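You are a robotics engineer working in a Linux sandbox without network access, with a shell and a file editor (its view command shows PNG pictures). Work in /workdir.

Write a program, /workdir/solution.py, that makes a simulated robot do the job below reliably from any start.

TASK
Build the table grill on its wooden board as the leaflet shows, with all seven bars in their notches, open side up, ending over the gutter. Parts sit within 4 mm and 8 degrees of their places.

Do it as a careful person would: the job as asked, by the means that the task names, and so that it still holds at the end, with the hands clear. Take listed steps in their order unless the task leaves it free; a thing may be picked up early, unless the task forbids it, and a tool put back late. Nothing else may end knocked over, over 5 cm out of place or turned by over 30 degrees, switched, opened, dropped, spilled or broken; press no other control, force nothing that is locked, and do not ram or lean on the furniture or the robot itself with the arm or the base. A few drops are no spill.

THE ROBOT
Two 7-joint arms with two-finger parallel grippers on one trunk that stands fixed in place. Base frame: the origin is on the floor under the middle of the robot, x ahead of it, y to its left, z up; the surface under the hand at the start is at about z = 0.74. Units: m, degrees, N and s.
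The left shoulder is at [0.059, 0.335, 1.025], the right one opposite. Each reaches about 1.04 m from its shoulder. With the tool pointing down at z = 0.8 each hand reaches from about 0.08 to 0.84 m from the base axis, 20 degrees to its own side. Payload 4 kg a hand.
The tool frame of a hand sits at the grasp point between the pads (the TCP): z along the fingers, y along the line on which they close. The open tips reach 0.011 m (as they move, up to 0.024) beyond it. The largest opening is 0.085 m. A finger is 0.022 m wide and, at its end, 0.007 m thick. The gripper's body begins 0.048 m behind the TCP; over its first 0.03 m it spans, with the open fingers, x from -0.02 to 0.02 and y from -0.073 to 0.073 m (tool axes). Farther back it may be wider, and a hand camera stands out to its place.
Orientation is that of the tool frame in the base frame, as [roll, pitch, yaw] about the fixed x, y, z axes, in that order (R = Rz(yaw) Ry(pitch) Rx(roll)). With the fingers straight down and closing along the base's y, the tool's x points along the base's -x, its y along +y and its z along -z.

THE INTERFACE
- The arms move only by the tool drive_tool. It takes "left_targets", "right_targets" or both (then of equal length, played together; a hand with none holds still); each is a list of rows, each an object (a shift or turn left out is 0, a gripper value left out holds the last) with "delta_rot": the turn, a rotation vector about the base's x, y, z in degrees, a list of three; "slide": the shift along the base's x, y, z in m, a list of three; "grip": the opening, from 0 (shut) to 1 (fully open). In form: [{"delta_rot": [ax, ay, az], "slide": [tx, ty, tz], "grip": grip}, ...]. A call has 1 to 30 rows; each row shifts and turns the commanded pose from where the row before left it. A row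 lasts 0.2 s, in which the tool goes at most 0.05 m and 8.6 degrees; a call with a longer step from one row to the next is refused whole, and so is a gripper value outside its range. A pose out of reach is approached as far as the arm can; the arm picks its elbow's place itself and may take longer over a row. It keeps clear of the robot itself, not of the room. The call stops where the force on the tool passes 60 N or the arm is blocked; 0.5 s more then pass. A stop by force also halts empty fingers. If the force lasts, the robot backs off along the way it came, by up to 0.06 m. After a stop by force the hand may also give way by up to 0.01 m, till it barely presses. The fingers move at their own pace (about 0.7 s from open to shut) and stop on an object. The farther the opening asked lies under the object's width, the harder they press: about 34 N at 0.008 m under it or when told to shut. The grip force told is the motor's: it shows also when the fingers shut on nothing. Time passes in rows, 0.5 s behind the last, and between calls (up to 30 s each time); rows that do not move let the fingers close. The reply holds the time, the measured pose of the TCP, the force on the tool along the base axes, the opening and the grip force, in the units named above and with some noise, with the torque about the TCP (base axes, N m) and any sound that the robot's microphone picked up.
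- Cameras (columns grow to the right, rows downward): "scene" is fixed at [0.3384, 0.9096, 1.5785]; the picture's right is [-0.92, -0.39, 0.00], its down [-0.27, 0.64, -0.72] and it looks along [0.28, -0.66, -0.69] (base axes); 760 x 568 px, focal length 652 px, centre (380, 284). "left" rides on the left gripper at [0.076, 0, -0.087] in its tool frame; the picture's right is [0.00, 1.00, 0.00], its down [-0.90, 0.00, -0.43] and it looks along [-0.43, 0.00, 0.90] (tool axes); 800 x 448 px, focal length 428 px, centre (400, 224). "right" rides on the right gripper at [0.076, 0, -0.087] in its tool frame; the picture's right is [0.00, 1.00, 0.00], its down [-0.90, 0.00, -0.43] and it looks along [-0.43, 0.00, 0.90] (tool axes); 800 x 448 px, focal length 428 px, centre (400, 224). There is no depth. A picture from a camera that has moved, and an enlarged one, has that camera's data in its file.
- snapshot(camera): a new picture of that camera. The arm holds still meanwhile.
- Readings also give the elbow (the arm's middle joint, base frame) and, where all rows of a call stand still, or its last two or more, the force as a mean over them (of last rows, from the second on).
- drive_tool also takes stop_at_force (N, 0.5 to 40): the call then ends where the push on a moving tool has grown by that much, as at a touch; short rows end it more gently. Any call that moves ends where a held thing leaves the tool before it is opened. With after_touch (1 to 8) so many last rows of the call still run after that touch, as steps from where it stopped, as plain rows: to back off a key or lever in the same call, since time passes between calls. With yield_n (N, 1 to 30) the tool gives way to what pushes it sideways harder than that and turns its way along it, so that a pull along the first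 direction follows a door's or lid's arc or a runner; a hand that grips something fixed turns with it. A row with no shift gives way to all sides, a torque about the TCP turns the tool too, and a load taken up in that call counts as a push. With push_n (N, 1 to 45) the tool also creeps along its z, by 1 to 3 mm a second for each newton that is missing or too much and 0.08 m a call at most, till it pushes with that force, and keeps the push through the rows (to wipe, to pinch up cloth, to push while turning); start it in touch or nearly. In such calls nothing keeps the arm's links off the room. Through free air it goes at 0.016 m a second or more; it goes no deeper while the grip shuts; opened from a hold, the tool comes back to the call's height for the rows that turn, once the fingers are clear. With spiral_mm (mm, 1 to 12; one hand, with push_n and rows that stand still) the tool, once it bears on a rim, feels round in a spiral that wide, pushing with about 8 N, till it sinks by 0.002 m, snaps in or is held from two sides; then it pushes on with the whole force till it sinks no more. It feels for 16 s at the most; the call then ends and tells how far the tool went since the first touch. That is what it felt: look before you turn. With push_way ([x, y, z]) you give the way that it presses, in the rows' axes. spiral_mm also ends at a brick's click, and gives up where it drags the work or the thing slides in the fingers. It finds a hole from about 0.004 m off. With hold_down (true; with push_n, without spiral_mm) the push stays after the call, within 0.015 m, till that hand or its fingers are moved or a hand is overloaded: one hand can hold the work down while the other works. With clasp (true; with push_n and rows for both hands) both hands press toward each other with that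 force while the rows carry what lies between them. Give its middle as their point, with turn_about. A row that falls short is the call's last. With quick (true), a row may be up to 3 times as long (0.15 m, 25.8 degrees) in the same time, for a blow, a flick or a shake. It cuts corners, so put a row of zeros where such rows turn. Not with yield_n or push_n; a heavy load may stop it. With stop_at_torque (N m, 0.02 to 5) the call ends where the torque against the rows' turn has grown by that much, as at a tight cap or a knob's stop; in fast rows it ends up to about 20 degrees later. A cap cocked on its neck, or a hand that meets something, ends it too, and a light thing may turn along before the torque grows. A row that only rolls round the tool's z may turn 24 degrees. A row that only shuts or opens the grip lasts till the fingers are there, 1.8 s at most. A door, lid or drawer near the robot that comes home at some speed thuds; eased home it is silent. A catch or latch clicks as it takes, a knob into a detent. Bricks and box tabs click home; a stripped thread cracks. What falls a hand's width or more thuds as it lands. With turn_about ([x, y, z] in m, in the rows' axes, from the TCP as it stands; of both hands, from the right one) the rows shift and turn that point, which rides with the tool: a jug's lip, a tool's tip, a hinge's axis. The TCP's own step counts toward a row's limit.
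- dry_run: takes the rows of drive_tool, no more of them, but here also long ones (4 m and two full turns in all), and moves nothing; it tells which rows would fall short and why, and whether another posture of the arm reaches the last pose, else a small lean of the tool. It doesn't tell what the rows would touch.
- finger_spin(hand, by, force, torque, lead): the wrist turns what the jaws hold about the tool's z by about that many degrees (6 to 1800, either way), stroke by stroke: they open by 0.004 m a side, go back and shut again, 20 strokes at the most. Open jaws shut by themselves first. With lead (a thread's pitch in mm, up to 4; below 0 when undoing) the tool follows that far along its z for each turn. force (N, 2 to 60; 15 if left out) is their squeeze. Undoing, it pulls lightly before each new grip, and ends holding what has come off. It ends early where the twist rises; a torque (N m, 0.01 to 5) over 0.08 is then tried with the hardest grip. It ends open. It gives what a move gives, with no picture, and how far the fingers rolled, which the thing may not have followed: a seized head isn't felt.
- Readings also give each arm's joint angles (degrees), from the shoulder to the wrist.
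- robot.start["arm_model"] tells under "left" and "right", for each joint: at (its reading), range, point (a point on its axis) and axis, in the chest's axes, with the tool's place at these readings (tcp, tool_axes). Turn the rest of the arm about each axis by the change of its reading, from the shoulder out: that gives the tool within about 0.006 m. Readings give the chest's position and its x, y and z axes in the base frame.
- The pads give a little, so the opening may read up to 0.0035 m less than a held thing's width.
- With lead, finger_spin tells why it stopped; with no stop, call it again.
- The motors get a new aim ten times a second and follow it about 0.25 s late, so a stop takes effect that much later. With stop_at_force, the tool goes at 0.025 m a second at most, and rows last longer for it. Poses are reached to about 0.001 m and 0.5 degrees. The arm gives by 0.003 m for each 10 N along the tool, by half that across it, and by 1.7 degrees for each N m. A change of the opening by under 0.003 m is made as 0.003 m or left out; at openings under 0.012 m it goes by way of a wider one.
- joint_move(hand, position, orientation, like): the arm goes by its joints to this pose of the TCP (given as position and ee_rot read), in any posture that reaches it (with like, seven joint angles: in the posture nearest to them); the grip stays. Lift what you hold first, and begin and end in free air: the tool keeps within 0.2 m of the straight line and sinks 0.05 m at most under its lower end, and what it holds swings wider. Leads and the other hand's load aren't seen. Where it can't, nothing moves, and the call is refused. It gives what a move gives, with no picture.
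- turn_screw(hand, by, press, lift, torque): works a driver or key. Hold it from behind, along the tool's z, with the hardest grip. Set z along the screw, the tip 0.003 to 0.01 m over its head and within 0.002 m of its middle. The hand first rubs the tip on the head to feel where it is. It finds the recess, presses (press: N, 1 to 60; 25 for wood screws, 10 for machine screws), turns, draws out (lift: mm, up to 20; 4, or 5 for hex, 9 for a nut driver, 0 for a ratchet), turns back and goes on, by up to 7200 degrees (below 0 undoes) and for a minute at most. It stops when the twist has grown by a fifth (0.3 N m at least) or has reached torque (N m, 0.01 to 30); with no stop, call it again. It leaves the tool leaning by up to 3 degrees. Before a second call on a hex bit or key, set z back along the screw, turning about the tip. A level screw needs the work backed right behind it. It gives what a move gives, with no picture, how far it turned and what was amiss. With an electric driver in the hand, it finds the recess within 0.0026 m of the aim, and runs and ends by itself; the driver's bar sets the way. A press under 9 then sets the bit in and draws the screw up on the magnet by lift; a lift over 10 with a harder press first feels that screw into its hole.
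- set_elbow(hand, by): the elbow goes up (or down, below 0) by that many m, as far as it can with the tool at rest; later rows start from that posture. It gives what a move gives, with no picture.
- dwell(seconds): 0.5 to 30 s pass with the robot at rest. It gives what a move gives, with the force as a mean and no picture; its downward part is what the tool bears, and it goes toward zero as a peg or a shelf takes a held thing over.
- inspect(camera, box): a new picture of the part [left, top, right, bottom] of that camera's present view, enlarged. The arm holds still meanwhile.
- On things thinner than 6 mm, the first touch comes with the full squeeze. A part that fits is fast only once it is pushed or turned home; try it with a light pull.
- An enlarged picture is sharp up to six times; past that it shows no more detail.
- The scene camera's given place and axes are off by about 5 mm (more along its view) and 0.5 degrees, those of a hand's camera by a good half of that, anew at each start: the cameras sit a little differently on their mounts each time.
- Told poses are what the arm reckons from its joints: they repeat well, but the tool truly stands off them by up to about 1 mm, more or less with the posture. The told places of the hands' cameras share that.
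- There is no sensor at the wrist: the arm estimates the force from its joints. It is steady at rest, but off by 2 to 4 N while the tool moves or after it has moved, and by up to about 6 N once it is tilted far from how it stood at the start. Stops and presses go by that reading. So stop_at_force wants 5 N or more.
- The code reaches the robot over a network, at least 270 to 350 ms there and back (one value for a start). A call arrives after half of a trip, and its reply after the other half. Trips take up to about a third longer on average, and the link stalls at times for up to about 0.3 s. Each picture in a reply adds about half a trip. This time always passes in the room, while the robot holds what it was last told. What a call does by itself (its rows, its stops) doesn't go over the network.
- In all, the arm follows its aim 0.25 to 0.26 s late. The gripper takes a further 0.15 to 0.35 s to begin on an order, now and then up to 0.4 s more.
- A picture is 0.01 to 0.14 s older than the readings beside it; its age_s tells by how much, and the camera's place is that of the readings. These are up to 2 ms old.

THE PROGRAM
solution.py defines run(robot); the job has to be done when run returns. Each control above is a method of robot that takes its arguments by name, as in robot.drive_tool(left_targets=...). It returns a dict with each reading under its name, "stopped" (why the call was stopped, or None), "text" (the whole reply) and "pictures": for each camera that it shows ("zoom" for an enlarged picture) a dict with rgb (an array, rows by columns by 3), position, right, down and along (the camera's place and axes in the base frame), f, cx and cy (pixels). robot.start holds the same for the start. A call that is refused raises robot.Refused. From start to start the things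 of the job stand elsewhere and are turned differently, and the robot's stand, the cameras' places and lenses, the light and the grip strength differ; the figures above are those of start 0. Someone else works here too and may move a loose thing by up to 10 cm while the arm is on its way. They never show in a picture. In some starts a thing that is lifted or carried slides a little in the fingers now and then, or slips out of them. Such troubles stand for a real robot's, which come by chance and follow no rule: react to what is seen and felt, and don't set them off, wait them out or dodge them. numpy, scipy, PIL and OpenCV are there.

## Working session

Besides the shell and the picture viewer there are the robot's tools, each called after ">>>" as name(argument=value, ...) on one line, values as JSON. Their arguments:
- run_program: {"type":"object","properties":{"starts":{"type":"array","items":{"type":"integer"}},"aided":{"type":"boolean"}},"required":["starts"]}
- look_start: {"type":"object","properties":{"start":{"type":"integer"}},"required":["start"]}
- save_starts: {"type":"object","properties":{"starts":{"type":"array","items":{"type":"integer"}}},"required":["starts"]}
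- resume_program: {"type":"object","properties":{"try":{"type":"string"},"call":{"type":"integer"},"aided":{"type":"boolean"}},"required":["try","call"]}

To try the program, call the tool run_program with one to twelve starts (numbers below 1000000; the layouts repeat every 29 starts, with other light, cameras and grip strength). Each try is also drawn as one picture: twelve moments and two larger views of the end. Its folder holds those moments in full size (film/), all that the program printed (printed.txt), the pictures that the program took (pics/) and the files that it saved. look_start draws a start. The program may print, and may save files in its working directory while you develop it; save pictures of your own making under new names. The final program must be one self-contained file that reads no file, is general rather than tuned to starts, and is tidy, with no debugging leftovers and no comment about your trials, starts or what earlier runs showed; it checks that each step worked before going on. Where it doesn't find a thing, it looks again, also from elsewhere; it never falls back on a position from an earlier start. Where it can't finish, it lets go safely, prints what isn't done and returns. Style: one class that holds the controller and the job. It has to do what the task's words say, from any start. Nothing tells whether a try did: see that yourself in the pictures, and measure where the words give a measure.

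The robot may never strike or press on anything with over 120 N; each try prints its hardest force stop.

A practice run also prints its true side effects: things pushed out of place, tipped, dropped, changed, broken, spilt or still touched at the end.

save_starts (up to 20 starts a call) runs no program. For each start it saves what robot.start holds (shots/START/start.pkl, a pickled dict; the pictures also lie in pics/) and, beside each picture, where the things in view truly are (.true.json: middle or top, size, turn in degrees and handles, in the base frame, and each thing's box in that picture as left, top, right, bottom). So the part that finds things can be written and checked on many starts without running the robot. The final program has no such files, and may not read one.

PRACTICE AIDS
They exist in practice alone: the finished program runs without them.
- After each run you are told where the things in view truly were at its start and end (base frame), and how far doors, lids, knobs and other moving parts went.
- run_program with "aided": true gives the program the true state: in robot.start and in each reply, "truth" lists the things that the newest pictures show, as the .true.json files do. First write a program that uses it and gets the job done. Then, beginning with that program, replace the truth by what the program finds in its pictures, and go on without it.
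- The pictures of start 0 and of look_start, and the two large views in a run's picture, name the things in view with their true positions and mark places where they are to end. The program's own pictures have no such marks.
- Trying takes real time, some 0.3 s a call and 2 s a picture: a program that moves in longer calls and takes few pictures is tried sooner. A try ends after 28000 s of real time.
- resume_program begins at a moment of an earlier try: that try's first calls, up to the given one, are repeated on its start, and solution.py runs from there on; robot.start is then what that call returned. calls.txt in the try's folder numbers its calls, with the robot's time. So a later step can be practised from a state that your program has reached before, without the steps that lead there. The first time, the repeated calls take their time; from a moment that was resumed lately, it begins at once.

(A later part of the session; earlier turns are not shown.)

```bash
cd /workdir; cat src/p3_find.py src/p4_arms.py
```

```text
# ---------------------------------------------------------------- finding things on the table

CELL, LAYER = 0.002, 0.004
GRID_X, GRID_Y = np.arange(0.26, 1.1, CELL), np.arange(-0.74, 0.82, CELL)
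STEEL, WARM, ODD, WHITE = range(BINS, BINS + 4)
COLOURS = dict(board=WARM, pan=ODD, leaflet=WHITE, ember=ODD, gutter=ODD, full_rack=ODD, rail=STEEL, bar=STEEL, leg=STEEL)
RESTS = dict(leg=[LEVEL, LYING], bar=[LEVEL, ON_SIDE, UPSIDE_DOWN], gutter=[LEVEL, ON_SIDE, UPSIDE_DOWN], rail=[ON_SIDE])


def ramp(value, low, high):
    return np.clip((value - low) / (high - low), 0, 1)


def colour_maps(view):
    """For each pixel how like steel it is, how much warmer than the table, how unlike the table and how white."""
    smooth = cv2.GaussianBlur(view.rgb.astype(np.float32), (0, 0), 1.0)
    warmth, light = np.log((smooth[..., 0] + 14) / (smooth[..., 2] + 14)), smooth[..., 1]
    wood = (light > np.median(light)) & (warmth > 0.2)
    warmth, light = (image / np.median(image[wood] if wood.any() else image) for image in (warmth, light))
    grey, warm = ramp(warmth, 0.75, 0.45), ramp(warmth, 1.25, 1.6)
    narrow = ramp(light / cv2.morphologyEx(light + 0.02, cv2.MORPH_CLOSE, np.ones((35, 35), np.uint8)), 0.75, 0.45)
    return [np.maximum(grey, narrow * (1 - warm)), warm, np.max([grey, warm, ramp(light, 0.75, 0.5)], 0),
            grey * ramp(light, 0.6, 0.9)]


def clue_maps(view):
    """The view's nearness to edges (by direction, less what clutter gives) and its colours."""
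    nearness = np.exp(-0.5 * (np.arange(256, dtype=np.float32) / 8) ** 2)
    edges = 0.4 * nearness[view.distances[0]] + 0.6 * nearness[view.distances[1]]
    maps = [np.clip(image - 0.5 * cv2.blur(image, (61, 61)), 0, 1) for image in edges] + colour_maps(view)
    return (255 * np.array(maps)).astype(np.uint8)


def uncovered(view, blockers):
    """Which of the view's pixels show none of these shapes."""
    clear = np.ones(view.rgb.shape[:2], np.uint8)
    for shape, pose in view.blockers + blockers:
        for piece in shape.pieces:
            points = carry(inverse(view.eye) @ pose, piece)
            if points[:, 2].min() > 0.02:
                cv2.fillConvexPoly(clear, cv2.convexHull(project(view, points).astype(np.int32)), 0)
    clear[[0, -1]] = clear[:, [0, -1]] = 0
    return cv2.erode(clear, np.ones((5, 5), np.uint8))


def clues_at(layers, height):
    """The views' clues, brought to the level plane at this height and averaged: [kind of clue, x, y]."""
    total = np.zeros((BINS + 4, len(GRID_X), len(GRID_Y)), np.uint16)
    seen = np.zeros(total.shape[1:], np.float32)
    angles = np.arange(BINS) * np.pi / BINS
    for view, maps, clear in layers:
        back = inverse(view.eye)
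        points = carry(back, np.stack(np.broadcast_arrays(GRID_X[::8, None], GRID_Y[::8], height), -1))
        rough = project(view, points)
        inside = np.argwhere(((rough > -40) & (rough < view.size + 40)).all(-1))
        if not len(inside):
            continue
        area = tuple(slice(8 * low, 8 * high + 1) for low, high in zip(inside.min(0), inside.max(0)))
        points = carry(back, np.stack(np.broadcast_arrays(GRID_X[area[0], None], GRID_Y[area[1]], height), -1))
        column, row = np.moveaxis(np.rint(project(view, points)).clip(0, view.size - 1).astype(np.int32), -1, 0)
        weight = clear[row, column]
        flat, slope = row * view.size[0] + column, (points[::8, ::8, :2] / points[::8, ::8, 2:]).astype(np.float32)
        for k, way in enumerate(np.c_[-np.sin(angles), np.cos(angles), 0 * angles] @ back[:3, :3].T):
            along = way[:2] - slope * way[2]
            bins = np.rint(np.arctan2(-along[..., 0], along[..., 1]) / np.pi * BINS).astype(np.int32) % BINS
            bins = cv2.resize(bins, flat.shape[::-1], interpolation=cv2.INTER_NEAREST)
            total[(k,) + area] += maps.ravel()[bins * clear.size + flat] * weight
        total[(slice(BINS, None),) + area] += maps[BINS:, row, column] * weight
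        seen[area] += weight
    return (total / (seen + 0.3)).astype(np.uint8)


def resting(kind, axes):
    """The shape's pose when it lies on the table's origin with these axes."""
    return shift(z=TABLE - carry(axes, SHAPES[kind].hull)[:, 2].min()) @ axes


def template(shape, pose):
    """What the shape shows from above: points on its edges with their directions, and points on its top."""
    eye = frame((0, 0, 3), DOWN)
    above = SimpleNamespace(eye=eye, f=1000, centre=np.zeros(2) + 500, size=np.zeros(2) + 1000, blockers=[])
    index, _, weights = visible_edges(above, shape, inverse(eye) @ pose, [])
    low = carry(pose, shape.points[index])[:, 2] < TABLE + 0.085
    index, weights = index[low], weights[low]
    ways = shape.tangents[index] @ pose[:3, :3].T
    angles = np.arctan2(-ways[:, 0], ways[:, 1])
    bins = np.rint(angles / np.pi * BINS).astype(int) % BINS
    chance = weights ** 2 / np.sqrt(np.bincount(bins, weights ** 2)[bins] + 10)
    pick = np.searchsorted(np.cumsum(chance), (np.arange(72) + 0.5) / 72 * chance.sum())
    inner = carry(pose, shape.inner)
    top = inner[~hidden(carry(inverse(eye), inner + 3 * MM * UP), shape, inverse(eye) @ pose)
                & (inner[:, 2] < TABLE + 0.085)]
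    return carry(pose, shape.points[index[pick]]), angles[pick], top[:24]


def candidates(clues, kind, pose, yaws, area):
    """The poses, turned and shifted over the area, at which the clues speak most for the thing, with their scores."""
    points, angles, top = template(SHAPES[kind], pose)
    margin = int(np.linalg.norm(np.vstack([points, top])[:, :2], axis=1).max() / CELL) + 2
    best, best_yaw = (np.zeros(area.shape, np.float32) for _ in range(2))

    def gather(spots, channels, yaw):
        total = np.zeros(np.add(best.shape, 2 * margin), np.uint16)
        for (i, j), z, channel in zip(margin - np.rint(carry(turn("z", yaw), spots)[:, :2] / CELL).astype(int),
                                      spots[:, 2], channels):
            total[i:i + len(GRID_X), j:j + len(GRID_Y)] += clues(round((z - TABLE) / LAYER))[channel]
        return total[margin:-margin, margin:-margin] / np.float32(255 * len(spots))

    for yaw in yaws:
        score = gather(points, np.rint((angles / np.pi + yaw / 180) * BINS).astype(int) % BINS, yaw)
        if kind in COLOURS:
            score *= 0.04 + gather(top, [COLOURS[kind]] * len(top), yaw)
        best_yaw[score > best] = yaw
        np.maximum(best, score, out=best)
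    peaks = np.argwhere((best == cv2.dilate(best, np.ones((7, 7), np.uint8))) & (best > 0.06) & area)
    peaks = peaks[np.argsort(-best[tuple(peaks.T)])[:80]]
    return [(best[i, j], shift(GRID_X[i], GRID_Y[j]) @ turn("z", best_yaw[i, j]) @ pose) for i, j in peaks]


def table_area(views):
    """Which cells of the grid lie on the table: the hull of the largest patch of bare wood."""
    layers = [(view, 255 - view.clues, uncovered(view, [])) for view in views]
    bare = cv2.morphologyEx((clues_at(layers, TABLE)[ODD] > 140).astype(np.uint8), cv2.MORPH_OPEN, np.ones((3, 3)))
    patches = cv2.findContours(cv2.dilate(bare, np.ones((7, 7))), cv2.RETR_EXTERNAL, cv2.CHAIN_APPROX_SIMPLE)[0]
    area = np.zeros(bare.shape, np.uint8)
    if patches:
        cv2.fillConvexPoly(area, cv2.convexHull(max(patches, key=cv2.contourArea)), 1)
    return cv2.erode(area, np.ones((7, 7))) > 0


def yaws_for(kind, axes):
    if kind == "leg":
        return [0] if axes is LEVEL else range(0, 180, 10)
    if kind == "leaflet":
        return range(-135, -44, 2)
    return range(0, 360 if kind == "pan" or axes is ON_SIDE else 180, 3)


def outlines(things):
    return [(SHAPES[thing.kind], thing.pose) for thing in things]


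def find(views, wanted, known, area, rests):
    """Up to wanted[kind] things of each kind that rest on the area, clear of the known things and of each other."""
    layers = [(view, view.clues, uncovered(view, outlines(known))) for view in views]
    clues = lru_cache(None)(lambda level: clues_at(layers, TABLE + LAYER * level))
    queue = [(-score, 0, kind, pose, score) for kind in wanted for axes in rests(kind)
             for score, pose in candidates(clues, kind, resting(kind, axes), yaws_for(kind, axes), area)]
    found = []
    while queue:
        queue.sort(key=lambda entry: -entry[0])
        rank, fitted, kind, pose, score = queue.pop()
        if sum(thing.kind == kind for thing in found) == wanted[kind] or -rank < 0.07:
            continue
        if any(gap(SOLIDS[kind], pose, SOLIDS[thing.kind], thing.pose, 0) < (-1.2 if fitted else -2.5) * MM
               for thing in known + found):
            continue
        if fitted:
            found.append(SimpleNamespace(kind=kind, pose=pose, score=-rank, seat=None))
        else:
            result = fit_pose(views, SHAPES[kind], pose, spread(3, 3, yaw=2), outlines(known + found), frame(pose[:3, 3]))
            queue.append((-score * ramp(result.quality, 0.2, 0.55), 1, kind, result.pose, score))
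    return found


# ---------------------------------------------------------------- the arms' reach

SIDE = dict(left=1, right=-1)
OTHER = dict(left="right", right="left")
SHOULDER = {hand: np.array([0.059, 0.335 * side, 1.025]) for hand, side in SIDE.items()}
UPPER_ARM, FOREARM, WRIST, SPAN = 0.4208, 0.3143, 0.3095, 0.722
DOWN = np.diag([-1.0, 1.0, -1.0])
MOUNT = frame((0.076, 0, -0.087), np.array([(0, 1, 0), (-0.903, 0, -0.42964), (-0.42964, 0, 0.903)]).T)


def wrist_of(hand, poses):
    """Where the wrist stands, seen from the shoulder."""
    return poses[..., :3, 3] - WRIST * poses[..., :3, 2] - SHOULDER[hand]


def yaw_of(hand, poses):
    """The yaw in the middle of the last joint's range, and how far the tool is turned from it."""
    x, z = poses[..., :3, 0], poses[..., :3, 2]
    level = x + x[..., 2:] / (1.0001 - z[..., 2:]) * z
    wrist = wrist_of(hand, poses)
    middle = np.degrees(np.arctan2(wrist[..., 1], wrist[..., 0])) - 20 * SIDE[hand] + 180
    return middle, (np.degrees(np.arctan2(-level[..., 1], -level[..., 0])) - middle + 180) % 360 - 180


def strain(hand, poses):
    """How near tool poses are to the arm's limits: about 0 at ease, about 1 near one, infinite beyond."""
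    wrist = wrist_of(hand, poses)
    span, way = np.linalg.norm(wrist, axis=-1, keepdims=True), unit(wrist)
    along = (UPPER_ARM ** 2 - FOREARM ** 2 + span ** 2) / (2 * span)
    elbow = along * way + np.sqrt(np.maximum(UPPER_ARM ** 2 - along ** 2, 0)) * unit(UP - way[..., 2:] * way)
    bend = np.degrees(np.arccos((unit(wrist - elbow) * poses[..., :3, 2]).sum(-1).clip(-1, 1)))
    shoulder = np.degrees(np.arctan2((elbow[..., :2] * unit(wrist[..., :2])).sum(-1), elbow[..., 2]))
    lean = np.degrees(np.arccos(-poses[..., 2, 2].clip(-1, 1)))
    across = -SIDE[hand] * poses[..., 1, 3]
    shares = np.array([(span[..., 0] - 0.68) / (SPAN - 0.68), (bend - 95) / 18, (35 - bend) / 22, (25 - shoulder) / 18,
                       lean / 62, (np.abs(yaw_of(hand, poses)[1]) - 90) / 58, across / 0.2]).clip(0)
    return np.where(shares.max(0) > 1, np.inf, (shares ** 2).sum(0))


def to_posture(hand, pose, last_joint=0.0):
    """A tool pose as its position, its lean (two angles) and its yaw, counted as the last joint turns."""
    way = pose[:3, 2]
    lean = unit((way[1], -way[0], 0)) * np.degrees(np.arccos(np.clip(-way[2], -1, 1)))
    middle, yaw = yaw_of(hand, pose)
    return np.r_[pose[:3, 3], lean[:2], middle + yaw + 360 * np.round((-SIDE[hand] * last_joint - yaw) / 360)]


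def from_posture(posture):
    return twist(np.r_[posture[:3], np.radians(posture[3:5]), 0]) @ turn("z", posture[5]) @ frame(axes=DOWN)


def between(start, end, step=0.04, angle=7.0):
    """The poses of a straight move between two postures, from the first step to the end."""
    way = end - start
    count = int(np.ceil(max(np.linalg.norm(way[:3]) / step, np.linalg.norm(way[3:]) / angle, 1e-6)))
    return [from_posture(start + way * k / count) for k in range(1, count + 1)]


def within_reach(hand, pose):
    """The pose, drawn level towards the shoulder as far as the arm needs."""
    wrist = wrist_of(hand, pose)
    excess = np.linalg.norm(wrist[:2]) - np.sqrt(SPAN ** 2 - wrist[2] ** 2)
    return shift(*-max(excess, 0) * unit(wrist[:2])) @ pose


def aimed(eye, target, side):
    """The tool pose that points the hand's camera from eye at target, with the camera on this side of the hand."""
    along = unit(np.subtract(target, eye))
    right = unit(np.cross(along, side))
    return frame(eye, np.c_[right, np.cross(along, right), along]) @ inverse(MOUNT)


def rows_along(start, poses):
    return [dict(slide=(b[:3, 3] - a[:3, 3]).tolist(), delta_rot=rotation_between(a, b).tolist())
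            for a, b in zip([start] + poses, poses)]


# ---------------------------------------------------------------- grasps

def site(point, width, bites, cost=0.0, yaw=0, tilts=range(-60, 61, 10)):
    """A place to grip (mm), with the jaws closing along y turned by yaw; bites are how far the tips pass it."""
    return SimpleNamespace(pose=shift(*np.multiply(point, MM)) @ turn("z", yaw) @ frame(axes=DOWN), width=width,
                           bites=bites, cost=cost, tilts=tilts)


SITES = dict(
    leg=[site((0, 0, 8), 19, (14, 5, 0))],
    pan=[site((x, -78.5, 42), 3, (24, 16), abs(x) / 25) for x in (0, -20, 20)]
    + [site((x, 78.5, 74), 3, (24, 16), 0.3 + abs(x) / 25) for x in (0, -20, 20)],
    ember=[site((x, y, 18), 3, (11, 6), abs(x) / 40) for x in (0, -20, 20) for y in (-40.5, 40.5)],
    gutter=[site((x, y, 15), 2.5, (6, 3), abs(x) / 50) for x in (0, -20, 20, -45, 45) for y in (-11.75, 11.75)],
    rail=[site((x, 0, 22), 4, (12, 6, 0), (x / 50) ** 2) for x in (0, -16.5, 16.5, -33, 33, -49.5, 49.5, -82.5, 82.5)],
    bar=[site((x, 0, 11), 16, (5.5, 3.5, 1.5, -0.5), (x / 40) ** 2) for x in (0, -12, 12, -24, 24, -36, 36)])
SYMMETRIES = {kind: np.array([LEVEL, turn("z", 180)]) for kind in SITES}
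SYMMETRIES.update(pan=np.array([LEVEL]),
                  leg=np.array([end @ turn("z", yaw) for end in (LEVEL, UPSIDE_DOWN) for yaw in range(0, 360, 15)]))
SHUT_SPARE = 4


@lru_cache(None)
def grasps_of(kind):
    """The ways to hold a part, each with the tool's pose in the part's frame."""
    return [SimpleNamespace(site=spot, width=spot.width, cost=spot.cost + 0.25 * rank,
                            pose=spot.pose @ turn("z", flip) @ turn("y", tilt) @ shift(z=(bite - tip_reach(spot.width)) * MM))
            for spot in SITES[kind] for flip in ((0,) if kind == "leg" else (0, 180)) for tilt in spot.tilts
            for rank, bite in enumerate(spot.bites)]


def room_for(pose, opening, things, most=0.012):
    """How far a hand at this pose and opening (mm) stays from the things."""
    return min([most] + [gap(gripper_shape(round(opening)), pose, SOLIDS[thing.kind], thing.pose, most) for thing in things])


def over_table(pose, opening):
    return carry(pose, gripper_shape(round(opening)).hull)[:, 2].min() - TABLE


def crowding(pose, width, spares, part, things):
    """The cost of a hand's nearness to things when it stands open round the part, and the best opening (mm)."""
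    best = np.inf, None
    if over_table(pose, width) > 1.2 * MM:
        for rank, spare in enumerate(spares):
            if 0.4 * rank < best[0] and room_for(pose, width + spare, [part], MM) > 0.5 * MM:
                room = room_for(pose, width + spare, things)
                best = min(best, (0.4 * rank + 2 * ramp(room, 0.008, 0) ** 2 if room > 0 else np.inf, width + spare),
                           key=lambda option: option[0])
    return best


def plan_move(hand, part, places, things, rolls=(0,), bound=np.inf):
    """The easiest way for this hand to take the part to one of the places (cost, pose), if it costs less than bound."""
    grasps, turns = grasps_of(part.kind), SYMMETRIES[part.kind]
    holds = np.array([grasp.pose for grasp in grasps])
    rolled = np.array([[grasp.site.pose @ turn("x", roll) @ inverse(grasp.site.pose) for roll in rolls] for grasp in grasps])
    picks = (part.pose @ turns[None, :, None] @ (rolled @ holds[:, None])[:, None]).reshape(len(grasps), -1, 4, 4)
    ends = np.array([pose @ symmetry for _, pose in places for symmetry in turns])
    puts = ends @ holds[:, None]
    pick_costs, put_costs = (np.maximum(strain(hand, poses), strain(hand, shift(z=0.03) @ poses)) for poses in (picks, puts))
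    pick_costs += np.tile(np.abs(rolls), len(turns)) * 0.3 + np.where(np.abs(picks[..., 2, 1]) > 0.45, np.inf, 0)
    put_costs += np.repeat([cost for cost, _ in places], len(turns))
    floors = pick_costs.min(1) + put_costs.min(1) + [grasp.cost for grasp in grasps]

    def best_of(poses, costs, limit, judge):
        best = limit, None, None
        for k in np.argsort(costs):
            if costs[k] >= best[0]:
                break
            extra, opening = judge(k)
            if costs[k] + extra < best[0]:
                best = costs[k] + extra, k, opening
        return best

    plan = None
    for g in np.argsort(floors):
        if floors[g] >= bound:
            break
        grasp = grasps[g]
        put_cost, b, release = best_of(puts[g], put_costs[g], bound - grasp.cost - pick_costs[g].min(), lambda k: crowding(
            puts[g, k], grasp.width, (12, 7, 4), SimpleNamespace(kind=part.kind, pose=ends[k]), things))
        if b is None:
            continue
        pick_cost, a, opening = best_of(picks[g], pick_costs[g], bound - grasp.cost - put_cost, lambda k: crowding(
            picks[g, k], grasp.width, (20, 13, 8), part, things))
        if a is not None:
            bound = grasp.cost + put_cost + pick_cost
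            plan = SimpleNamespace(hand=hand, part=part, cost=bound, width=grasp.width, opening=opening, release=release,
                                   pick=inverse(part.pose) @ picks[g, a], held=inverse(grasp.pose), place=b // len(turns),
                                   symmetry=turns[b % len(turns)])
    return plan
```

```bash
cd /workdir; cat src/p5_job.py; cat tmp/debug.py
```

```text
# ---------------------------------------------------------------- the job

STEPS = dict(leg=4, pan=1, ember=1, gutter=1, rail=2, bar=7)
SEATS = dict(leg=[shift(x * MM, y * MM, 0.044) for x, y in HOLES], pan=[shift(z=0.064)], ember=[shift(z=0.003)],
             gutter=[shift(0, -0.0943, 0.025)], rail=[shift(0, y, 0.028) for y in (0.049, -0.049)],
             bar=[shift(x * MM, -0.009, 0.054) @ turn("z", 90) for x in NOTCHES])
ENTRY = dict(leg=0.012, pan=0.012, ember=0.005, gutter=0.012, rail=0.012, bar=0.009)


class Trouble(Exception):
    """A step did not work as planned."""


class GrillBuilder:
    """Drives the two arms and builds the grill."""

    def __init__(self, robot):
        self.robot, self.state = robot, robot.start
        self.mounts = {hand: MOUNT for hand in HANDS}
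        self.things, self.area = [], None
        self.parked = set()

    # ------------------------------------------------------------ moving

    def tool(self, hand):
        angles = self.state[hand + "_ee_rot"]
        return frame(self.state[hand + "_position"], Rotation.from_euler("xyz", angles, degrees=True).as_matrix())

    def opening(self, hand):
        return self.state[hand + "_opening"] / MM

    def posture(self, hand):
        return to_posture(hand, self.tool(hand), self.state[hand + "_joint angles"][6])

    def drive(self, paths, opening=None, **options):
        """Leads the hands through their poses. Gives the reason if the robot stopped on the way."""
        rows = {hand: rows_along(self.tool(hand), path) for hand, path in paths.items()}
        count = max(map(len, rows.values())) + 1
        for own in rows.values():
            own += [dict(slide=[0, 0, 0]) for _ in range(count - len(own))]
            if opening is not None:
                own[0]["grip"] = min(opening / 85, 1)
        for first in range(0, count, 30):
            self.state = self.robot.drive_tool(**{hand + "_targets": own[first:first + 30] for hand, own in rows.items()},
                                               **options)
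            if self.state["stopped"]:
                return self.state["stopped"]
        return None

    def off(self, hand, goal):
        """How far the tool is from a pose: in mm, with a degree counted as 2 mm."""
        here = self.tool(hand)
        return max(np.linalg.norm((goal - here)[:3, 3]) / MM, 2 * np.linalg.norm(rotation_between(here, goal)))

    def move(self, hand, goal, step=0.02, opening=None, **options):
        """A straight move."""
        return self.drive({hand: between(self.posture(hand), to_posture(hand, goal), step, 5.0)}, opening, **options)

    def settle(self, hand, goal):
        """Takes out what is left between the tool and a near pose, as far as the arm's fineness allows."""
        for _ in range(3):
            here = self.tool(hand)
            slide, spin = (goal - here)[:3, 3], rotation_between(here, goal)
            slide, spin = slide * (np.abs(slide) > (0.55 * MM, 0.55 * MM, 0.8 * MM)), spin * (np.abs(spin) > 0.4)
            if not slide.any() and not spin.any():
                break
            self.move(hand, frame(here[:3, 3] + slide, twist(np.r_[slide, spin * DEG])[:3, :3] @ here[:3, :3]), 0.005)
        if self.off(hand, goal) > 4:
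            raise Trouble(f"the {hand} hand does not get to its place")

    def stroke(self, hand, height, step, **options):
        """Goes straight up or down to this height."""
        return self.move(hand, shift(z=height - self.tool(hand)[2, 3]) @ self.tool(hand), step, **options)

    def grip(self, hand, opening):
        self.drive({hand: []}, opening)

    def route(self, hand, goal, obstacles, load=None):
        """The lowest way up, across and down that keeps the hand and its load clear of the obstacles."""
        start, end = self.posture(hand), to_posture(hand, goal)
        shapes = [(gripper_shape(round(self.opening(hand))), LEVEL)] + ([load] if load else [])
        for height in np.arange(max(start[2], end[2]), 1.3, 0.015):
            a, b = (np.r_[ends[:2], height, ends[3:]] for ends in (start, end))
            across = [within_reach(hand, pose) for pose in between(a, b, 0.035, 7.0)]
            if all(carry(pose @ held, shape.hull)[:, 2].min() > TABLE + 0.025
                   and all(gap(shape, pose @ held, SOLIDS[thing.kind], thing.pose, 0.025) >= 0.025 for thing in obstacles)
                   for pose in across for shape, held in shapes):
                break
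        up, down = ([within_reach(hand, pose) for pose in between(*ends, 0.025)] if abs(ends[0][2] - ends[1][2]) > MM else []
                    for ends in ((start, a), (b, end)))
        return up + across + down

    def travel(self, hand, goal, opening=None, part=None, held=None):
        """Goes to a pose over everything on the table, with the part that the hand holds."""
        self.parked.discard(hand)
        goal = within_reach(hand, goal)
        obstacles = [thing for thing in self.things if thing is not part]
        for _ in range(3):
            stop = self.drive({hand: self.route(hand, goal, obstacles, part and (SOLIDS[part.kind], held))}, opening)
            if stop:
                raise Trouble(stop)
            self.raise_elbow(hand)
            if self.off(hand, goal) < 6:
                return
        raise Trouble(f"the {hand} hand does not get to its place")

    def raise_elbow(self, hand):
        """Brings an elbow that has wandered to one side back to the top."""
        way = unit(wrist_of(hand, self.tool(hand)))
        elbow = self.state[hand + "_elbow"] - SHOULDER[hand]
        elbow -= (elbow @ way) * way
        if np.linalg.norm(elbow) > 0.1 and unit(elbow) @ unit(UP - way[2] * way) < np.cos(35 * DEG):
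            self.state = self.robot.set_elbow(hand=hand, by=0.2)

    def park(self, hand):
        """Takes the hand aside, to where its camera watches the grill."""
        if hand not in self.parked:
            middle, side = self.one("board").pose[:3, 3], SIDE[hand]
            eye = (max(middle[0] - 0.1, 0.52), side * max(0.38, side * middle[1] + 0.45), TABLE + 0.46)
            self.travel(hand, aimed(eye, middle + 0.08 * UP, (0, side, 0)))
            self.parked.add(hand)

    # ------------------------------------------------------------ looking

    def view_of(self, hand, picture):
        view = make_view(picture, self.tool(hand) @ self.mounts[hand])
        view.hand, view.tool, view.opening = hand, self.tool(hand), self.opening(hand)
        view.blockers = [(gripper_shape(round(self.opening(each)), each != hand), self.tool(each)) for each in HANDS]
        return view

    def look(self, hand):
        return self.view_of(hand, self.robot.snapshot(camera=hand)["pictures"][hand])

    def watch(self, hand):
        """An enlarged view of the grill from the parked hand."""
        return self.view_of(hand, self.robot.inspect(camera=hand, box=[200, 112, 600, 336])["pictures"]["zoom"])

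    def one(self, kind):
        return next((thing for thing in self.things if thing.kind == kind), None)

    def others(self, *things):
        return [other for other in self.things if all(other is not thing for thing in things)]

    def fit_fingers(self, views):
        """Finds how each camera sits on its hand, from where it sees the finger pads."""
        for hand in HANDS:
            pads = LEVEL
            for search in (True, False):
                terms = [(view, shape, lambda x, seen=inverse(MOUNT) @ pads: seen @ twist(x), [(cover, view.tool @ pads)])
                         for view in views if view.hand == hand for shape, cover in [pads_shape(round(view.opening, 1))]]
                bare = [(SimpleNamespace(**{**vars(view), "blockers": [], "eye": view.tool @ MOUNT}), *rest)
                        for view, *rest in terms]
                pads = pads @ twist(fit(bare, spread(4, 3, 4, 0.2, 0.15, 0.2), search))
            self.mounts[hand] = inverse(pads) @ MOUNT
        for view in views:
            view.eye = view.tool @ self.mounts[view.hand]

    def fit_skews(self, views, things):
        """Turns each camera about its fingertips until all views agree on where these things are."""
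        def skew(x, hand):
            first = 3 * HANDS.index(hand)
            return twist(np.r_[0, 0, 0, x[first:first + 3]])

        def place(x, k):
            return things[k].pose @ twist((x[6 + 3 * k], x[7 + 3 * k], 0, 0, 0, x[8 + 3 * k]))

        terms = [(view, SHAPES[thing.kind],
                  lambda x, view=view, k=k: inverse(view.tool @ skew(x, view.hand) @ self.mounts[view.hand]) @ place(x, k),
                  outlines(self.others(thing))) for view in views for k, thing in enumerate(things)]
        x = fit(terms, np.r_[np.full(6, 0.4 * DEG), np.tile((2 * MM, 2 * MM, DEG), len(things))], False)
        for hand in HANDS:
            self.mounts[hand] = skew(x, hand) @ self.mounts[hand]
        for view in views:
            view.eye = view.tool @ self.mounts[view.hand]

    def tour(self):
        """Pictures of the whole table from above."""
        views = []
        self.parked.clear()
        for far, left, right in ((0, 0.42, -0.14), (1, 0.42, -0.12), (1, 0.14, -0.42), (0, 0.14, -0.42)):
            goals = {hand: from_posture((0.72, y, 1.055, 0, -32, 180) if far else (0.59, y, 1.05, 0, 0, 180))
                     for hand, y in zip(HANDS, (left, right))}
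            self.drive({hand: self.route(hand, goal, self.things) for hand, goal in goals.items()}, 85)
            for hand in HANDS:
                self.raise_elbow(hand)
            views += [self.look(hand) for hand in HANDS]
        return views

    def refit(self, views, thing, sigma, search=True):
        """Fits a thing again near its known pose; sigma holds along and about the base's axes."""
        middle = carry(thing.pose, (SHAPES[thing.kind].low + SHAPES[thing.kind].high) / 2)
        return fit_pose(views, SHAPES[thing.kind], thing.pose, sigma, outlines(self.others(thing)), frame(middle), search)

    def first_survey(self):
        views = [self.view_of(hand, self.robot.start["pictures"][hand]) for hand in HANDS]
        self.drive({hand: [] for hand in HANDS}, 20)
        views += [self.look(hand) for hand in HANDS] + self.tour()
        self.fit_fingers(views)
        views = views[:2] + views[4:]
        for view in views:
            view.clues = clue_maps(view)
        self.area = table_area(views)
        for wanted in (dict(board=1, pan=1, leaflet=1), dict(ember=1, gutter=1, block=1, full_rack=1), dict(bar=7, leg=4)):
            self.things += find(views, wanted, self.things, self.area, lambda kind: RESTS[kind] if kind == "leg" else [LEVEL])
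            if "board" in wanted:
                self.fit_skews(views, [self.one("board")])
        rack = self.one("full_rack")
        rack.kind = "rack"
        self.things += [SimpleNamespace(kind="rail", pose=rack.pose @ shift(0, y, 0.008), seat=None) for y in (0.024, -0.024)]
        for thing in self.things:
            thing.pose = self.refit(views, thing, spread(1.5, 1.5, yaw=0.7), False).pose
        board = self.one("board")
        if board.pose[0, 1] < 0:
            board.pose = board.pose @ turn("z", 180)

    # ------------------------------------------------------------ the grill

    def base_for(self, kind):
        return self.one("board" if kind in ("leg", "pan") else "pan")

    def seat_pose(self, kind, seat):
        return self.base_for(kind).pose @ SEATS[kind][seat]

    def grill(self):
        return [thing for thing in self.things if thing.kind == "board" or thing.seat is not None]

    def gauge(self, hand, part, sigma, pivot, held):
        """Measures a part against the grill with both cameras, and puts the grill where this hand finds it."""
        views = [self.look(hand), self.watch(OTHER[hand])]
        bases = outlines(thing for thing in self.grill() if thing.kind in ("board", "pan") and thing is not part)
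        seen = fit_on_grill(views, bases, SHAPES[part.kind], part.pose, sigma, pivot, outlines(self.others(part)), held)
        back = inverse(seen.error)
        level = frame(carry(back, pivot[:3, 3]) * (1, 1, 0)) @ turn("z", heading(back)) @ frame(-pivot[:3, 3] * (1, 1, 0))
        for thing in self.grill():
            thing.pose = level @ thing.pose
        seen.pose, seen.rest = level @ seen.pose, back @ inverse(level)
        return seen

    def choose(self, kind):
        """The easiest of the loose parts of this kind, with the hand, grasp and seat for it."""
        taken = [thing.seat for thing in self.things if thing.kind == kind]
        seats = [seat for seat in range(STEPS[kind]) if seat not in taken][:4 if kind == "leg" else 1]
        places = [(0, self.seat_pose(kind, seat)) for seat in seats]
        loose = [thing for thing in self.things if thing.kind == kind and thing.seat is None]
        loose.sort(key=lambda thing: np.linalg.norm((thing.pose - places[0][1])[:2, 3]))
        best = None
        for rolls in ((0,), (-10, 10, -15, 15, -20, 20, -25, 25)):
            for part in loose:
                for hand in HANDS:
                    best = plan_move(hand, part, places, self.others(part), rolls, best.cost if best else np.inf) or best
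                if best and kind != "rail":
                    break
            if best:
                best.seat = seats[best.place]
                return best
        raise Trouble(f"no {kind} can be reached")

    def pick(self, plan):
        hand, part = plan.hand, plan.part
        self.park(OTHER[hand])
        self.travel(hand, shift(z=0.07) @ part.pose @ plan.pick, max(plan.opening, 45))
        seen = self.refit([self.look(hand)], part, spread(2.5, 2.5, yaw=0 if part.kind == "leg" else 1.5))
        if seen.quality < 0.3:
            raise Trouble(f"the {part.kind} is not where it was")
        part.pose = seen.pose
        goal = part.pose @ plan.pick
        self.move(hand, within_reach(hand, shift(z=0.04) @ goal), opening=plan.opening)
        if self.move(hand, goal, 0.005, stop_at_force=10):
            raise Trouble(f"the hand met something on its way to the {part.kind}")
        self.settle(hand, goal)
        self.grip(hand, 0)
        if not plan.width - 4 < self.opening(hand) < plan.width + 3:
            raise Trouble(f"the fingers missed the {part.kind}")
        self.move(hand, within_reach(hand, shift(z=0.03) @ self.tool(hand)), 0.008)

    def measure(self, plan, sigma):
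        """Measures the held part; gives the tool's pose that would put it in its seat."""
        part, tool = plan.part, self.tool(plan.hand)
        part.pose = tool @ plan.held
        seen = self.gauge(plan.hand, part, sigma, tool @ shift(z=0.015), True)
        if seen.quality < 0.3:
            raise Trouble(f"the {part.kind} is not in the hand")
        plan.held = inverse(tool) @ seen.rest @ seen.pose
        return seen.rest @ self.seat_pose(part.kind, plan.seat) @ plan.symmetry @ inverse(plan.held)

    def place(self, plan):
        hand, part = plan.hand, plan.part
        entry = ENTRY[part.kind]
        goal = self.seat_pose(part.kind, plan.seat) @ plan.symmetry @ inverse(plan.held)
        self.travel(hand, shift(z=0.045) @ goal, part=part, held=plan.held)
        goal = self.measure(plan, spread(2, 0.4, 2, 1.5, 3, 1))
        for _ in range(3):
            self.move(hand, shift(z=entry + 0.003) @ goal, 0.006)
            goal = self.measure(plan, spread(0.7, 0.3, 0.7, 0.7, 1, 0.5))
            self.settle(hand, shift(z=self.tool(hand)[2, 3] - goal[2, 3]) @ goal)
            self.stroke(hand, goal[2, 3] - 0.003, 0.002, stop_at_force=7)
            if (self.tool(hand) - goal)[2, 3] < 0.002:
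                break
        else:
            raise Trouble(f"the {part.kind} does not go into its seat")
        self.grip(hand, plan.release)
        self.move(hand, within_reach(hand, shift(z=0.06) @ self.tool(hand)), 0.01)
        part.pose = self.seat_pose(part.kind, plan.seat)
        seen = self.gauge(hand, part, spread(1.5, 1.5, 1, 1, 1, 1), part.pose, False)
        part.pose, part.seat = self.seat_pose(part.kind, plan.seat), plan.seat
        if part.kind == "pan":
            offset = inverse(part.pose) @ seen.pose
            part.pose = part.pose @ shift(*offset[:2, 3]) @ turn("z", heading(offset))

    def run(self):
        self.first_survey()
        for kind, count in STEPS.items():
            for _ in range(count):
                plan = self.choose(kind)
                self.pick(plan)
                self.place(plan)
        for hand in HANDS:
            self.park(hand)


def run(robot):
    GrillBuilder(robot).run()


# ================= development only
import pickle, time, traceback, functools
_log = open('log.txt', 'w'); _B = [None]; _n = [0]; _depth = [0]
np.set_printoptions(suppress=True, linewidth=200, precision=2)
def L(*a):
    print('%6.1f' % _B[0].state['clock'], ' ' * _depth[0], *a, file=_log, flush=True)
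def F(T): return '[%.1f %.1f %.1f|%.1f %.1f %.1f]' % (*(T[:3, 3] * 1000), *Rotation.from_matrix(T[:3, :3]).as_euler('xyz', degrees=True))
def X6(x): return '(%.1f %.1f %.1f|%.1f %.1f %.1f)' % (*(x[:3] * 1000), *np.degrees(x[3:6]))
def _overlay(view, items, name):
    im = (255 * (view.rgb / 255.) ** 0.7).astype(np.uint8).copy()
    for shape, pose, blockers, col in items:
        P = inverse(view.eye) @ pose; idx, n, w = visible_edges(view, shape, P, blockers)
        px = np.rint(project(view, carry(P, shape.points[idx]))).astype(int)
        im[px[:, 1], px[:, 0]] = col
    cv2.imwrite(name, im[..., ::-1], [cv2.IMWRITE_JPEG_QUALITY, 92])
_fit_pose = fit_pose
def fit_pose(views, shape, pose, sigma, blockers=(), pivot=None, search=True):
    r = _fit_pose(views, shape, pose, sigma, blockers, pivot, search)
    if len(views) <= 3 and _B[0]:
        _n[0] += 1; kind = [k for k, s in SHAPES.items() if s is shape][0]
        L('fit#%d' % _n[0], kind, 'q %.2f n %d' % (r.quality, r.count), X6(r.step), F(r.pose))
        for k, v in enumerate(views):
            _overlay(v, [(SHAPES[t.kind], t.pose, outlines([o for o in _B[0].things if o is not t]), (0, 200, 255)) for t in _B[0].things if t.kind in ('board', 'pan') and t.kind != kind] + [(shape, r.pose, blockers, (0, 255, 0))], 'f%03d_%d.jpg' % (_n[0], k))
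    return r
_fit_on_grill = fit_on_grill
def fit_on_grill(views, bases, shape, pose, sigma, pivot, blockers, held):
    r = _fit_on_grill(views, bases, shape, pose, sigma, pivot, blockers, held)
    _n[0] += 1; name = lambda sh: [k for k, s in SHAPES.items() if s is sh][0]
    L('fit#%d' % _n[0], name(shape), 'held' if held else 'free', 'q %.2f n %d base %.2f' % (r.quality, r.count, r.base_quality), X6(r.step), 'own', X6(r.step[6:]), 'far', X6(r.step[12:]), '%.1f' % (r.step[18] * 1000), F(r.pose))
    for k, (v, e) in enumerate(zip(views, (r.error, r.far_error))):
        w = SimpleNamespace(**vars(v)); w.eye = e @ v.eye
        _overlay(w, [(b, p, [(shape, r.pose)] + [o for o in blockers if o[1] is not p], (0, 200, 255)) for b, p in bases] + [(shape, r.pose, blockers, (0, 255, 0))], 'f%03d_%d.jpg' % (_n[0], k))
    pickle.dump(dict(views=[dict(rgb=v.rgb, f=v.f, cx=v.centre[0] + .5, cy=v.centre[1] + .5, eye=v.eye, tool=v.tool, hand=v.hand, opening=v.opening, other=v.blockers[0][1] if v.hand == 'right' else v.blockers[1][1]) for v in views], bases=[(name(b), p) for b, p in bases], kind=name(shape), pose=pose, sigma=sigma, pivot=pivot, blockers=[(name(b), p) for b, p in blockers], held=held), open('g%03d.pkl' % _n[0], 'wb'))
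    return r
def _wrap(name, after=None, before=None):
    f = getattr(GrillBuilder, name, None)
    if f is None: return
    def g(self, *a, **k):
        _B[0] = self
        if before: before(self, *a, **k)
        _depth[0] += 1; t = time.process_time()
        try: r = f(self, *a, **k)
        except Trouble as e:
            if not getattr(e, 'seen', 0): e.seen = 1; L('TROUBLE in', name, ':', e); print('%.0f' % self.state['clock'], 'TROUBLE', name, str(e)[:110])
            raise
        finally: _depth[0] -= 1
        self.cpu = time.process_time() - t
        if after: after(self, r, *a, **k)
        return r
    setattr(GrillBuilder, name, g)
def _drive(s, r, paths, opening=None, **o):
    for h, p in paths.items():
        e = '' if not p else 'n%d err %s' % (len(p), X6(np.r_[(s.tool(h) - p[-1])[:3, 3], DEG * rotation_between(p[-1], s.tool(h))]))
        L('drive', h[0], F(s.tool(h)), e, 'w %.1f' % s.opening(h), 'F', np.array(s.state[h + '_force']), *o.values(), ('STOP ' + (r[:16] if 'as was asked' in r else r)) if r else '', ('q %s' % np.round(s.state[h + '_joint angles']).astype(int)) if len(p) > 8 else '', 'SHORT:' + s.state['text'][:300] if 'short' in s.state['text'] else '', [l for l in s.state['text'].split('\n') if 'sound' in l.lower() or 'hear' in l.lower()] or '')
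_wrap('drive', _drive)
def _things(s, r=None, *a, **k):
    for t in s.things: L('  thing', t.kind, F(t.pose), t.seat, '%.2f' % getattr(t, 'score', 0))
    L('mounts', [F(m @ inverse(MOUNT)) for m in s.mounts.values()], 'cpu %.1f' % s.cpu)
for _m in ('first_survey', 'survey'): _wrap(_m, _things, lambda s, *a, **k: L('SURVEY'))
def _plan(s, p, *a, **k):
    L('PLAN', p.part.kind, p.hand, 'cost %.1f seat' % p.cost, getattr(p, 'seat', None), 'open', p.opening, p.release, 'part', F(p.part.pose), 'pick', F(p.part.pose @ p.pick), 'held', F(p.held), 'cpu %.1f' % s.cpu)
_wrap('choose', _plan)
_wrap('anchor', lambda s, r, views, *a, **k: L('anchor q', r, F(s.one('board').pose), [F(inverse(v.tool) @ v.correction @ v.tool) for v in views]))
_wrap('measure', lambda s, r, plan, *a, **k: L('held', F(plan.held), 'goal', F(r) if r is not None else None))
for _m in ('pick', 'place', 'park', 'recover', 'put_down', 'hand_over', 'check'): _wrap(_m, None, lambda s, *a, _m=_m, **k: L(_m.upper()))
def run(robot):
    b = _B[0] = GrillBuilder(robot)
    try: TEST(b) if 'TEST' in globals() else b.run()
    except Exception: traceback.print_exc(limit=-3); L(traceback.format_exc())
    print('end', b.state['clock'], 'seated', sum(t.seat is not None for t in b.things))
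    pickle.dump(dict(things=b.things, mounts=b.mounts, area=b.area), open('world.pkl', 'wb'))
```

```bash
cd /workdir; cat dev.py; cat tmp/t5.py; cat tmp/t7.py; cat mont.py; ls runs/010_start13 | head -30; cat runs/010_start13/calls.txt | tail -40
```

```text
import glob,time
from tools import *
_src=''.join(open(f).read() for f in sorted(glob.glob('/workdir/src/p*.py')))
open('/workdir/tmp/lib.py','w').write(_src)
import sys; sys.path.insert(0,'/workdir/tmp')
from lib import *
def overlay(view,items,scale=1,crop=None,g=0.7,blockers=()):
    im=cv2.resize(gam(view.rgb,g),None,fx=scale,fy=scale,interpolation=cv2.INTER_CUBIC); allp=[]
    for k,(shape,pose) in enumerate(items):
        P=inverse(view.eye)@pose; idx,n,w=visible_edges(view,shape,P,[it for j,it in enumerate(items) if j!=k]+list(blockers))
        px=(project(view,carry(P,shape.points[idx]))+.5)*scale-.5; allp.append(px)
        for p,ww in zip(np.rint(px).astype(int),w): cv2.circle(im,(int(p[0]),int(p[1])),int(scale>=3),(0,255,0) if ww>.55 else (255,0,255),-1)
    if crop is not None:
        px=np.vstack(allp)
        if len(px):
            lo=np.maximum(px.min(0)-crop,0).astype(int); hi=(px.max(0)+crop).astype(int); im=im[lo[1]:hi[1],lo[0]:hi[0]]
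    return im
def fmt(T): 
    return '[%.1f %.1f %.1f | %.2f %.2f %.2f]'%(*(T[:3,3]*1000),*Rot.from_matrix(T[:3,:3]).as_euler('xyz',degrees=True))
def oldview(v,C=None,c=None): return make_view(v,frame(v['cc'] if c is None else c,v['Cc'] if C is None else C))
KIND={'wooden grill board':'board','steel grill leg':'leg','black fire pan':'pan','brown ember pan':'ember','brass grease gutter':'gutter','notched rail':'rail','steel channel bar':'bar'}
def true_things(s):
    out=[]
    for t in truth(s):
        k=KIND[t['name']]; c=np.array(t['centre']); T=turn('z',t['yaw']+(90 if k=='bar' else 0)); T[:3,3]=c
        if k=='leg':
            if c[2]<0.76: T=T@turn('y',90)
        else: T[2,3]=t['foot_top_z'][0]
        if k=='pan': T=T@shift(0,0.016,0)
        out.append((k,T))
    return out
def survey_views(run,tags=('start','survey')):
    L=pickle.load(open(f'/workdir/runs/{run}/views.pkl','rb')); out=[]
    for h in HANDS:
        Vs=[v for v in L if v['h']==h and v['tag'] in tags]; views=[make_view(v,MOUNT) for v in Vs]; P=np.eye(4)
        for search in (True,False):
            terms=[(v,pads_shape(round(w['w'],1))[0],lambda x:inverse(MOUNT)@P@twist(x),[(pads_shape(round(w['w'],1))[1],P)]) for v,w in zip(views[:3 if search else 9],Vs)]
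            P=P@twist(fit(terms,spread(4,3,4,.2,.15,.2),search))
        for v,w in zip(views,Vs): v.eye=w['tool']@inverse(P)@MOUNT; v.blockers=[(gripper_shape(round(w['w']),False),w['tool'])]; v.hand=h; v.tool=w['tool']
        out+=views
    return out
def rundir(r): return sorted(glob.glob('/workdir/runs/'+r+'*'))[-1]
def load_gauge(r,n):
    G=SimpleNamespace(**pickle.load(open(rundir(r)+'/g%03d.pkl'%n,'rb'))); V=[]
    for k,d in enumerate(G.views):
        v=make_view(d,d['eye']); v.tool,v.hand,v.opening=d['tool'],d['hand'],d['opening']
        v.blockers=[(gripper_shape(round(d['opening']),False),d['tool']),(gripper_shape(round(G.views[1-k]['opening'])),d['other'])]; V.append(v)
    G.views=V; G.blockers=[(SHAPES[k],p) for k,p in G.blockers]
    G.bases=[next(b for b in G.blockers if b[0] is SHAPES[k]) for k,p in G.bases]; return G
def X6(x): return '(%.1f %.1f %.1f|%.1f %.1f %.1f)' % (*(x[:3] * 1000), *np.degrees(x[3:6]))
def moved(v,e): w=SimpleNamespace(**vars(v)); w.eye=e@v.eye; return w
from dev import *
import sys
NS=SimpleNamespace
def seats(kind,board):
    pan=board@shift(z=.064)
    return dict(leg=[board@shift(x*MM,y*MM,.044) for x,y in HOLES],pan=[pan],ember=[pan@shift(z=.003)],gutter=[pan@shift(0,-.0943,.025)],rail=[pan@shift(0,y,.028) for y in(.049,-.049)],bar=[pan@shift(x*MM,-.009,.054)@turn('z',90) for x in NOTCHES])[kind]
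for s in map(int,sys.argv[1:]):
    if os.path.exists(f'tmp/things{s}.pkl'):
        things=pickle.load(open(f'tmp/things{s}.pkl','rb')); r=[t for t in things if t.kind=='full_rack'][0]; r.kind='rack'
        things+=[NS(kind='rail',pose=r.pose@shift(0,y,.008),seat=None) for y in(.024,-.024)]
    else: things=[NS(kind=k,pose=T,seat=None) for k,T in true_things(s)]
    B=[t for t in things if t.kind=='board'][0].pose
    if B[0,1]<0: B=B@turn('z',180)
    out=f'{s} board {B[:2,3].round(2)} {heading(B):.0f}:'; t0=time.time()
    for kind in('leg','pan','ember','gutter','rail','bar'):
        S=seats(kind,B)
        while S:
            loose=[t for t in things if t.kind==kind and t.seat is None]
            if not loose: break
            best=None
            for rolls in((0,),(-10,10,-15,15,-20,20,-25,25)):
                for t in loose:
                    for h in HANDS:
                        p=plan_move(h,t,[(0,T) for T in (S[:1] if kind in('bar','rail') else S)],[o for o in things if o is not t],rolls,best.cost if best else np.inf)
                        best=p or best
                if best: break
            if best is None: out+=f' {kind}:NONE{loose[0].pose[:2,3].round(2)}h{heading(loose[0].pose):.0f}'; loose[0].pose=S.pop(0); loose[0].seat=1; continue
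            P=best.part.pose@best.pick
            out+=' %s%s%.1f/t%.0f'%(kind[0],best.hand[0].upper(),best.cost,np.degrees(np.arccos(-P[2,2])))+('/ROLL%.0f'%np.degrees(np.arcsin(P[2,1])) if abs(P[2,1])>.05 else '')
            best.part.pose=S.pop(best.place); best.part.seat=1
    print(out,'t %.0f'%(time.time()-t0),flush=True)
from dev import *
import sys
for n in (2,3,10,11,18,19,20,22,23,26,27,28):
    G=load_gauge('010',n); t=time.time()
    out=''
    for sg in (spread(1,.3,.7,1,.7,.5),spread(5,.4,5,1.5,8,1)):
        r=fit_on_grill(G.views,G.bases,SHAPES[G.kind],G.pose,sg,G.pivot,G.blockers,G.held); out+=' | %s q %.2f'%(X6(r.step),r.quality)
    print(n,G.kind,out,'own',X6(r.step[6:]),'%.2f'%r.base_quality,'%.1fs'%(time.time()-t))
import sys
from tools import *
d=sorted(glob.glob('/workdir/runs/*'+sys.argv[1]+'*'))[-1]
scale=float(os.environ.get('S',1)); ims=[]
for n in sys.argv[2:]:
    for f in sorted(glob.glob(f'{d}/f{int(n):03d}_*.jpg')): ims.append(np.array(Image.open(f)))
montage(ims,2,'/workdir/tmp/m1.png',scale)
calls.txt
f001_0.jpg
f002_0.jpg
f002_1.jpg
f003_0.jpg
f003_1.jpg
f004_0.jpg
f004_1.jpg
f005_0.jpg
f006_0.jpg
f006_1.jpg
f007_0.jpg
f007_1.jpg
f008_0.jpg
f008_1.jpg
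f009_0.jpg
f010_0.jpg
f010_1.jpg
f011_0.jpg
f011_1.jpg
f012_0.jpg
f012_1.jpg
f013_0.jpg
f014_0.jpg
f014_1.jpg
f015_0.jpg
f015_1.jpg
f016_0.jpg
f016_1.jpg
f017_0.jpg
117 237.4 s drive_tool
118 239.9 s drive_tool
119 240.2 s snapshot
120 241.0 s inspect
121 244.2 s drive_tool
122 244.7 s snapshot
123 245.4 s inspect
124 248.6 s drive_tool
125 250.4 s drive_tool
126 252.8 s drive_tool
127 253.1 s snapshot
128 253.8 s inspect
129 259.2 s drive_tool
130 259.6 s snapshot
131 261.5 s drive_tool
132 264.4 s drive_tool
133 265.6 s drive_tool
134 266.9 s drive_tool
135 268.1 s drive_tool
136 269.7 s drive_tool
137 271.5 s drive_tool
138 275.9 s drive_tool
139 276.2 s snapshot
140 276.9 s inspect
141 279.9 s drive_tool
142 280.3 s snapshot
143 281.1 s inspect
144 283.2 s drive_tool
145 285.5 s drive_tool
146 287.1 s drive_tool
147 287.5 s snapshot
148 288.2 s inspect
149 290.4 s drive_tool
150 292.9 s drive_tool
151 294.4 s drive_tool
152 294.9 s snapshot
153 295.6 s inspect
154 297.8 s drive_tool
155 299.1 s drive_tool
156 301.3 s drive_tool
```

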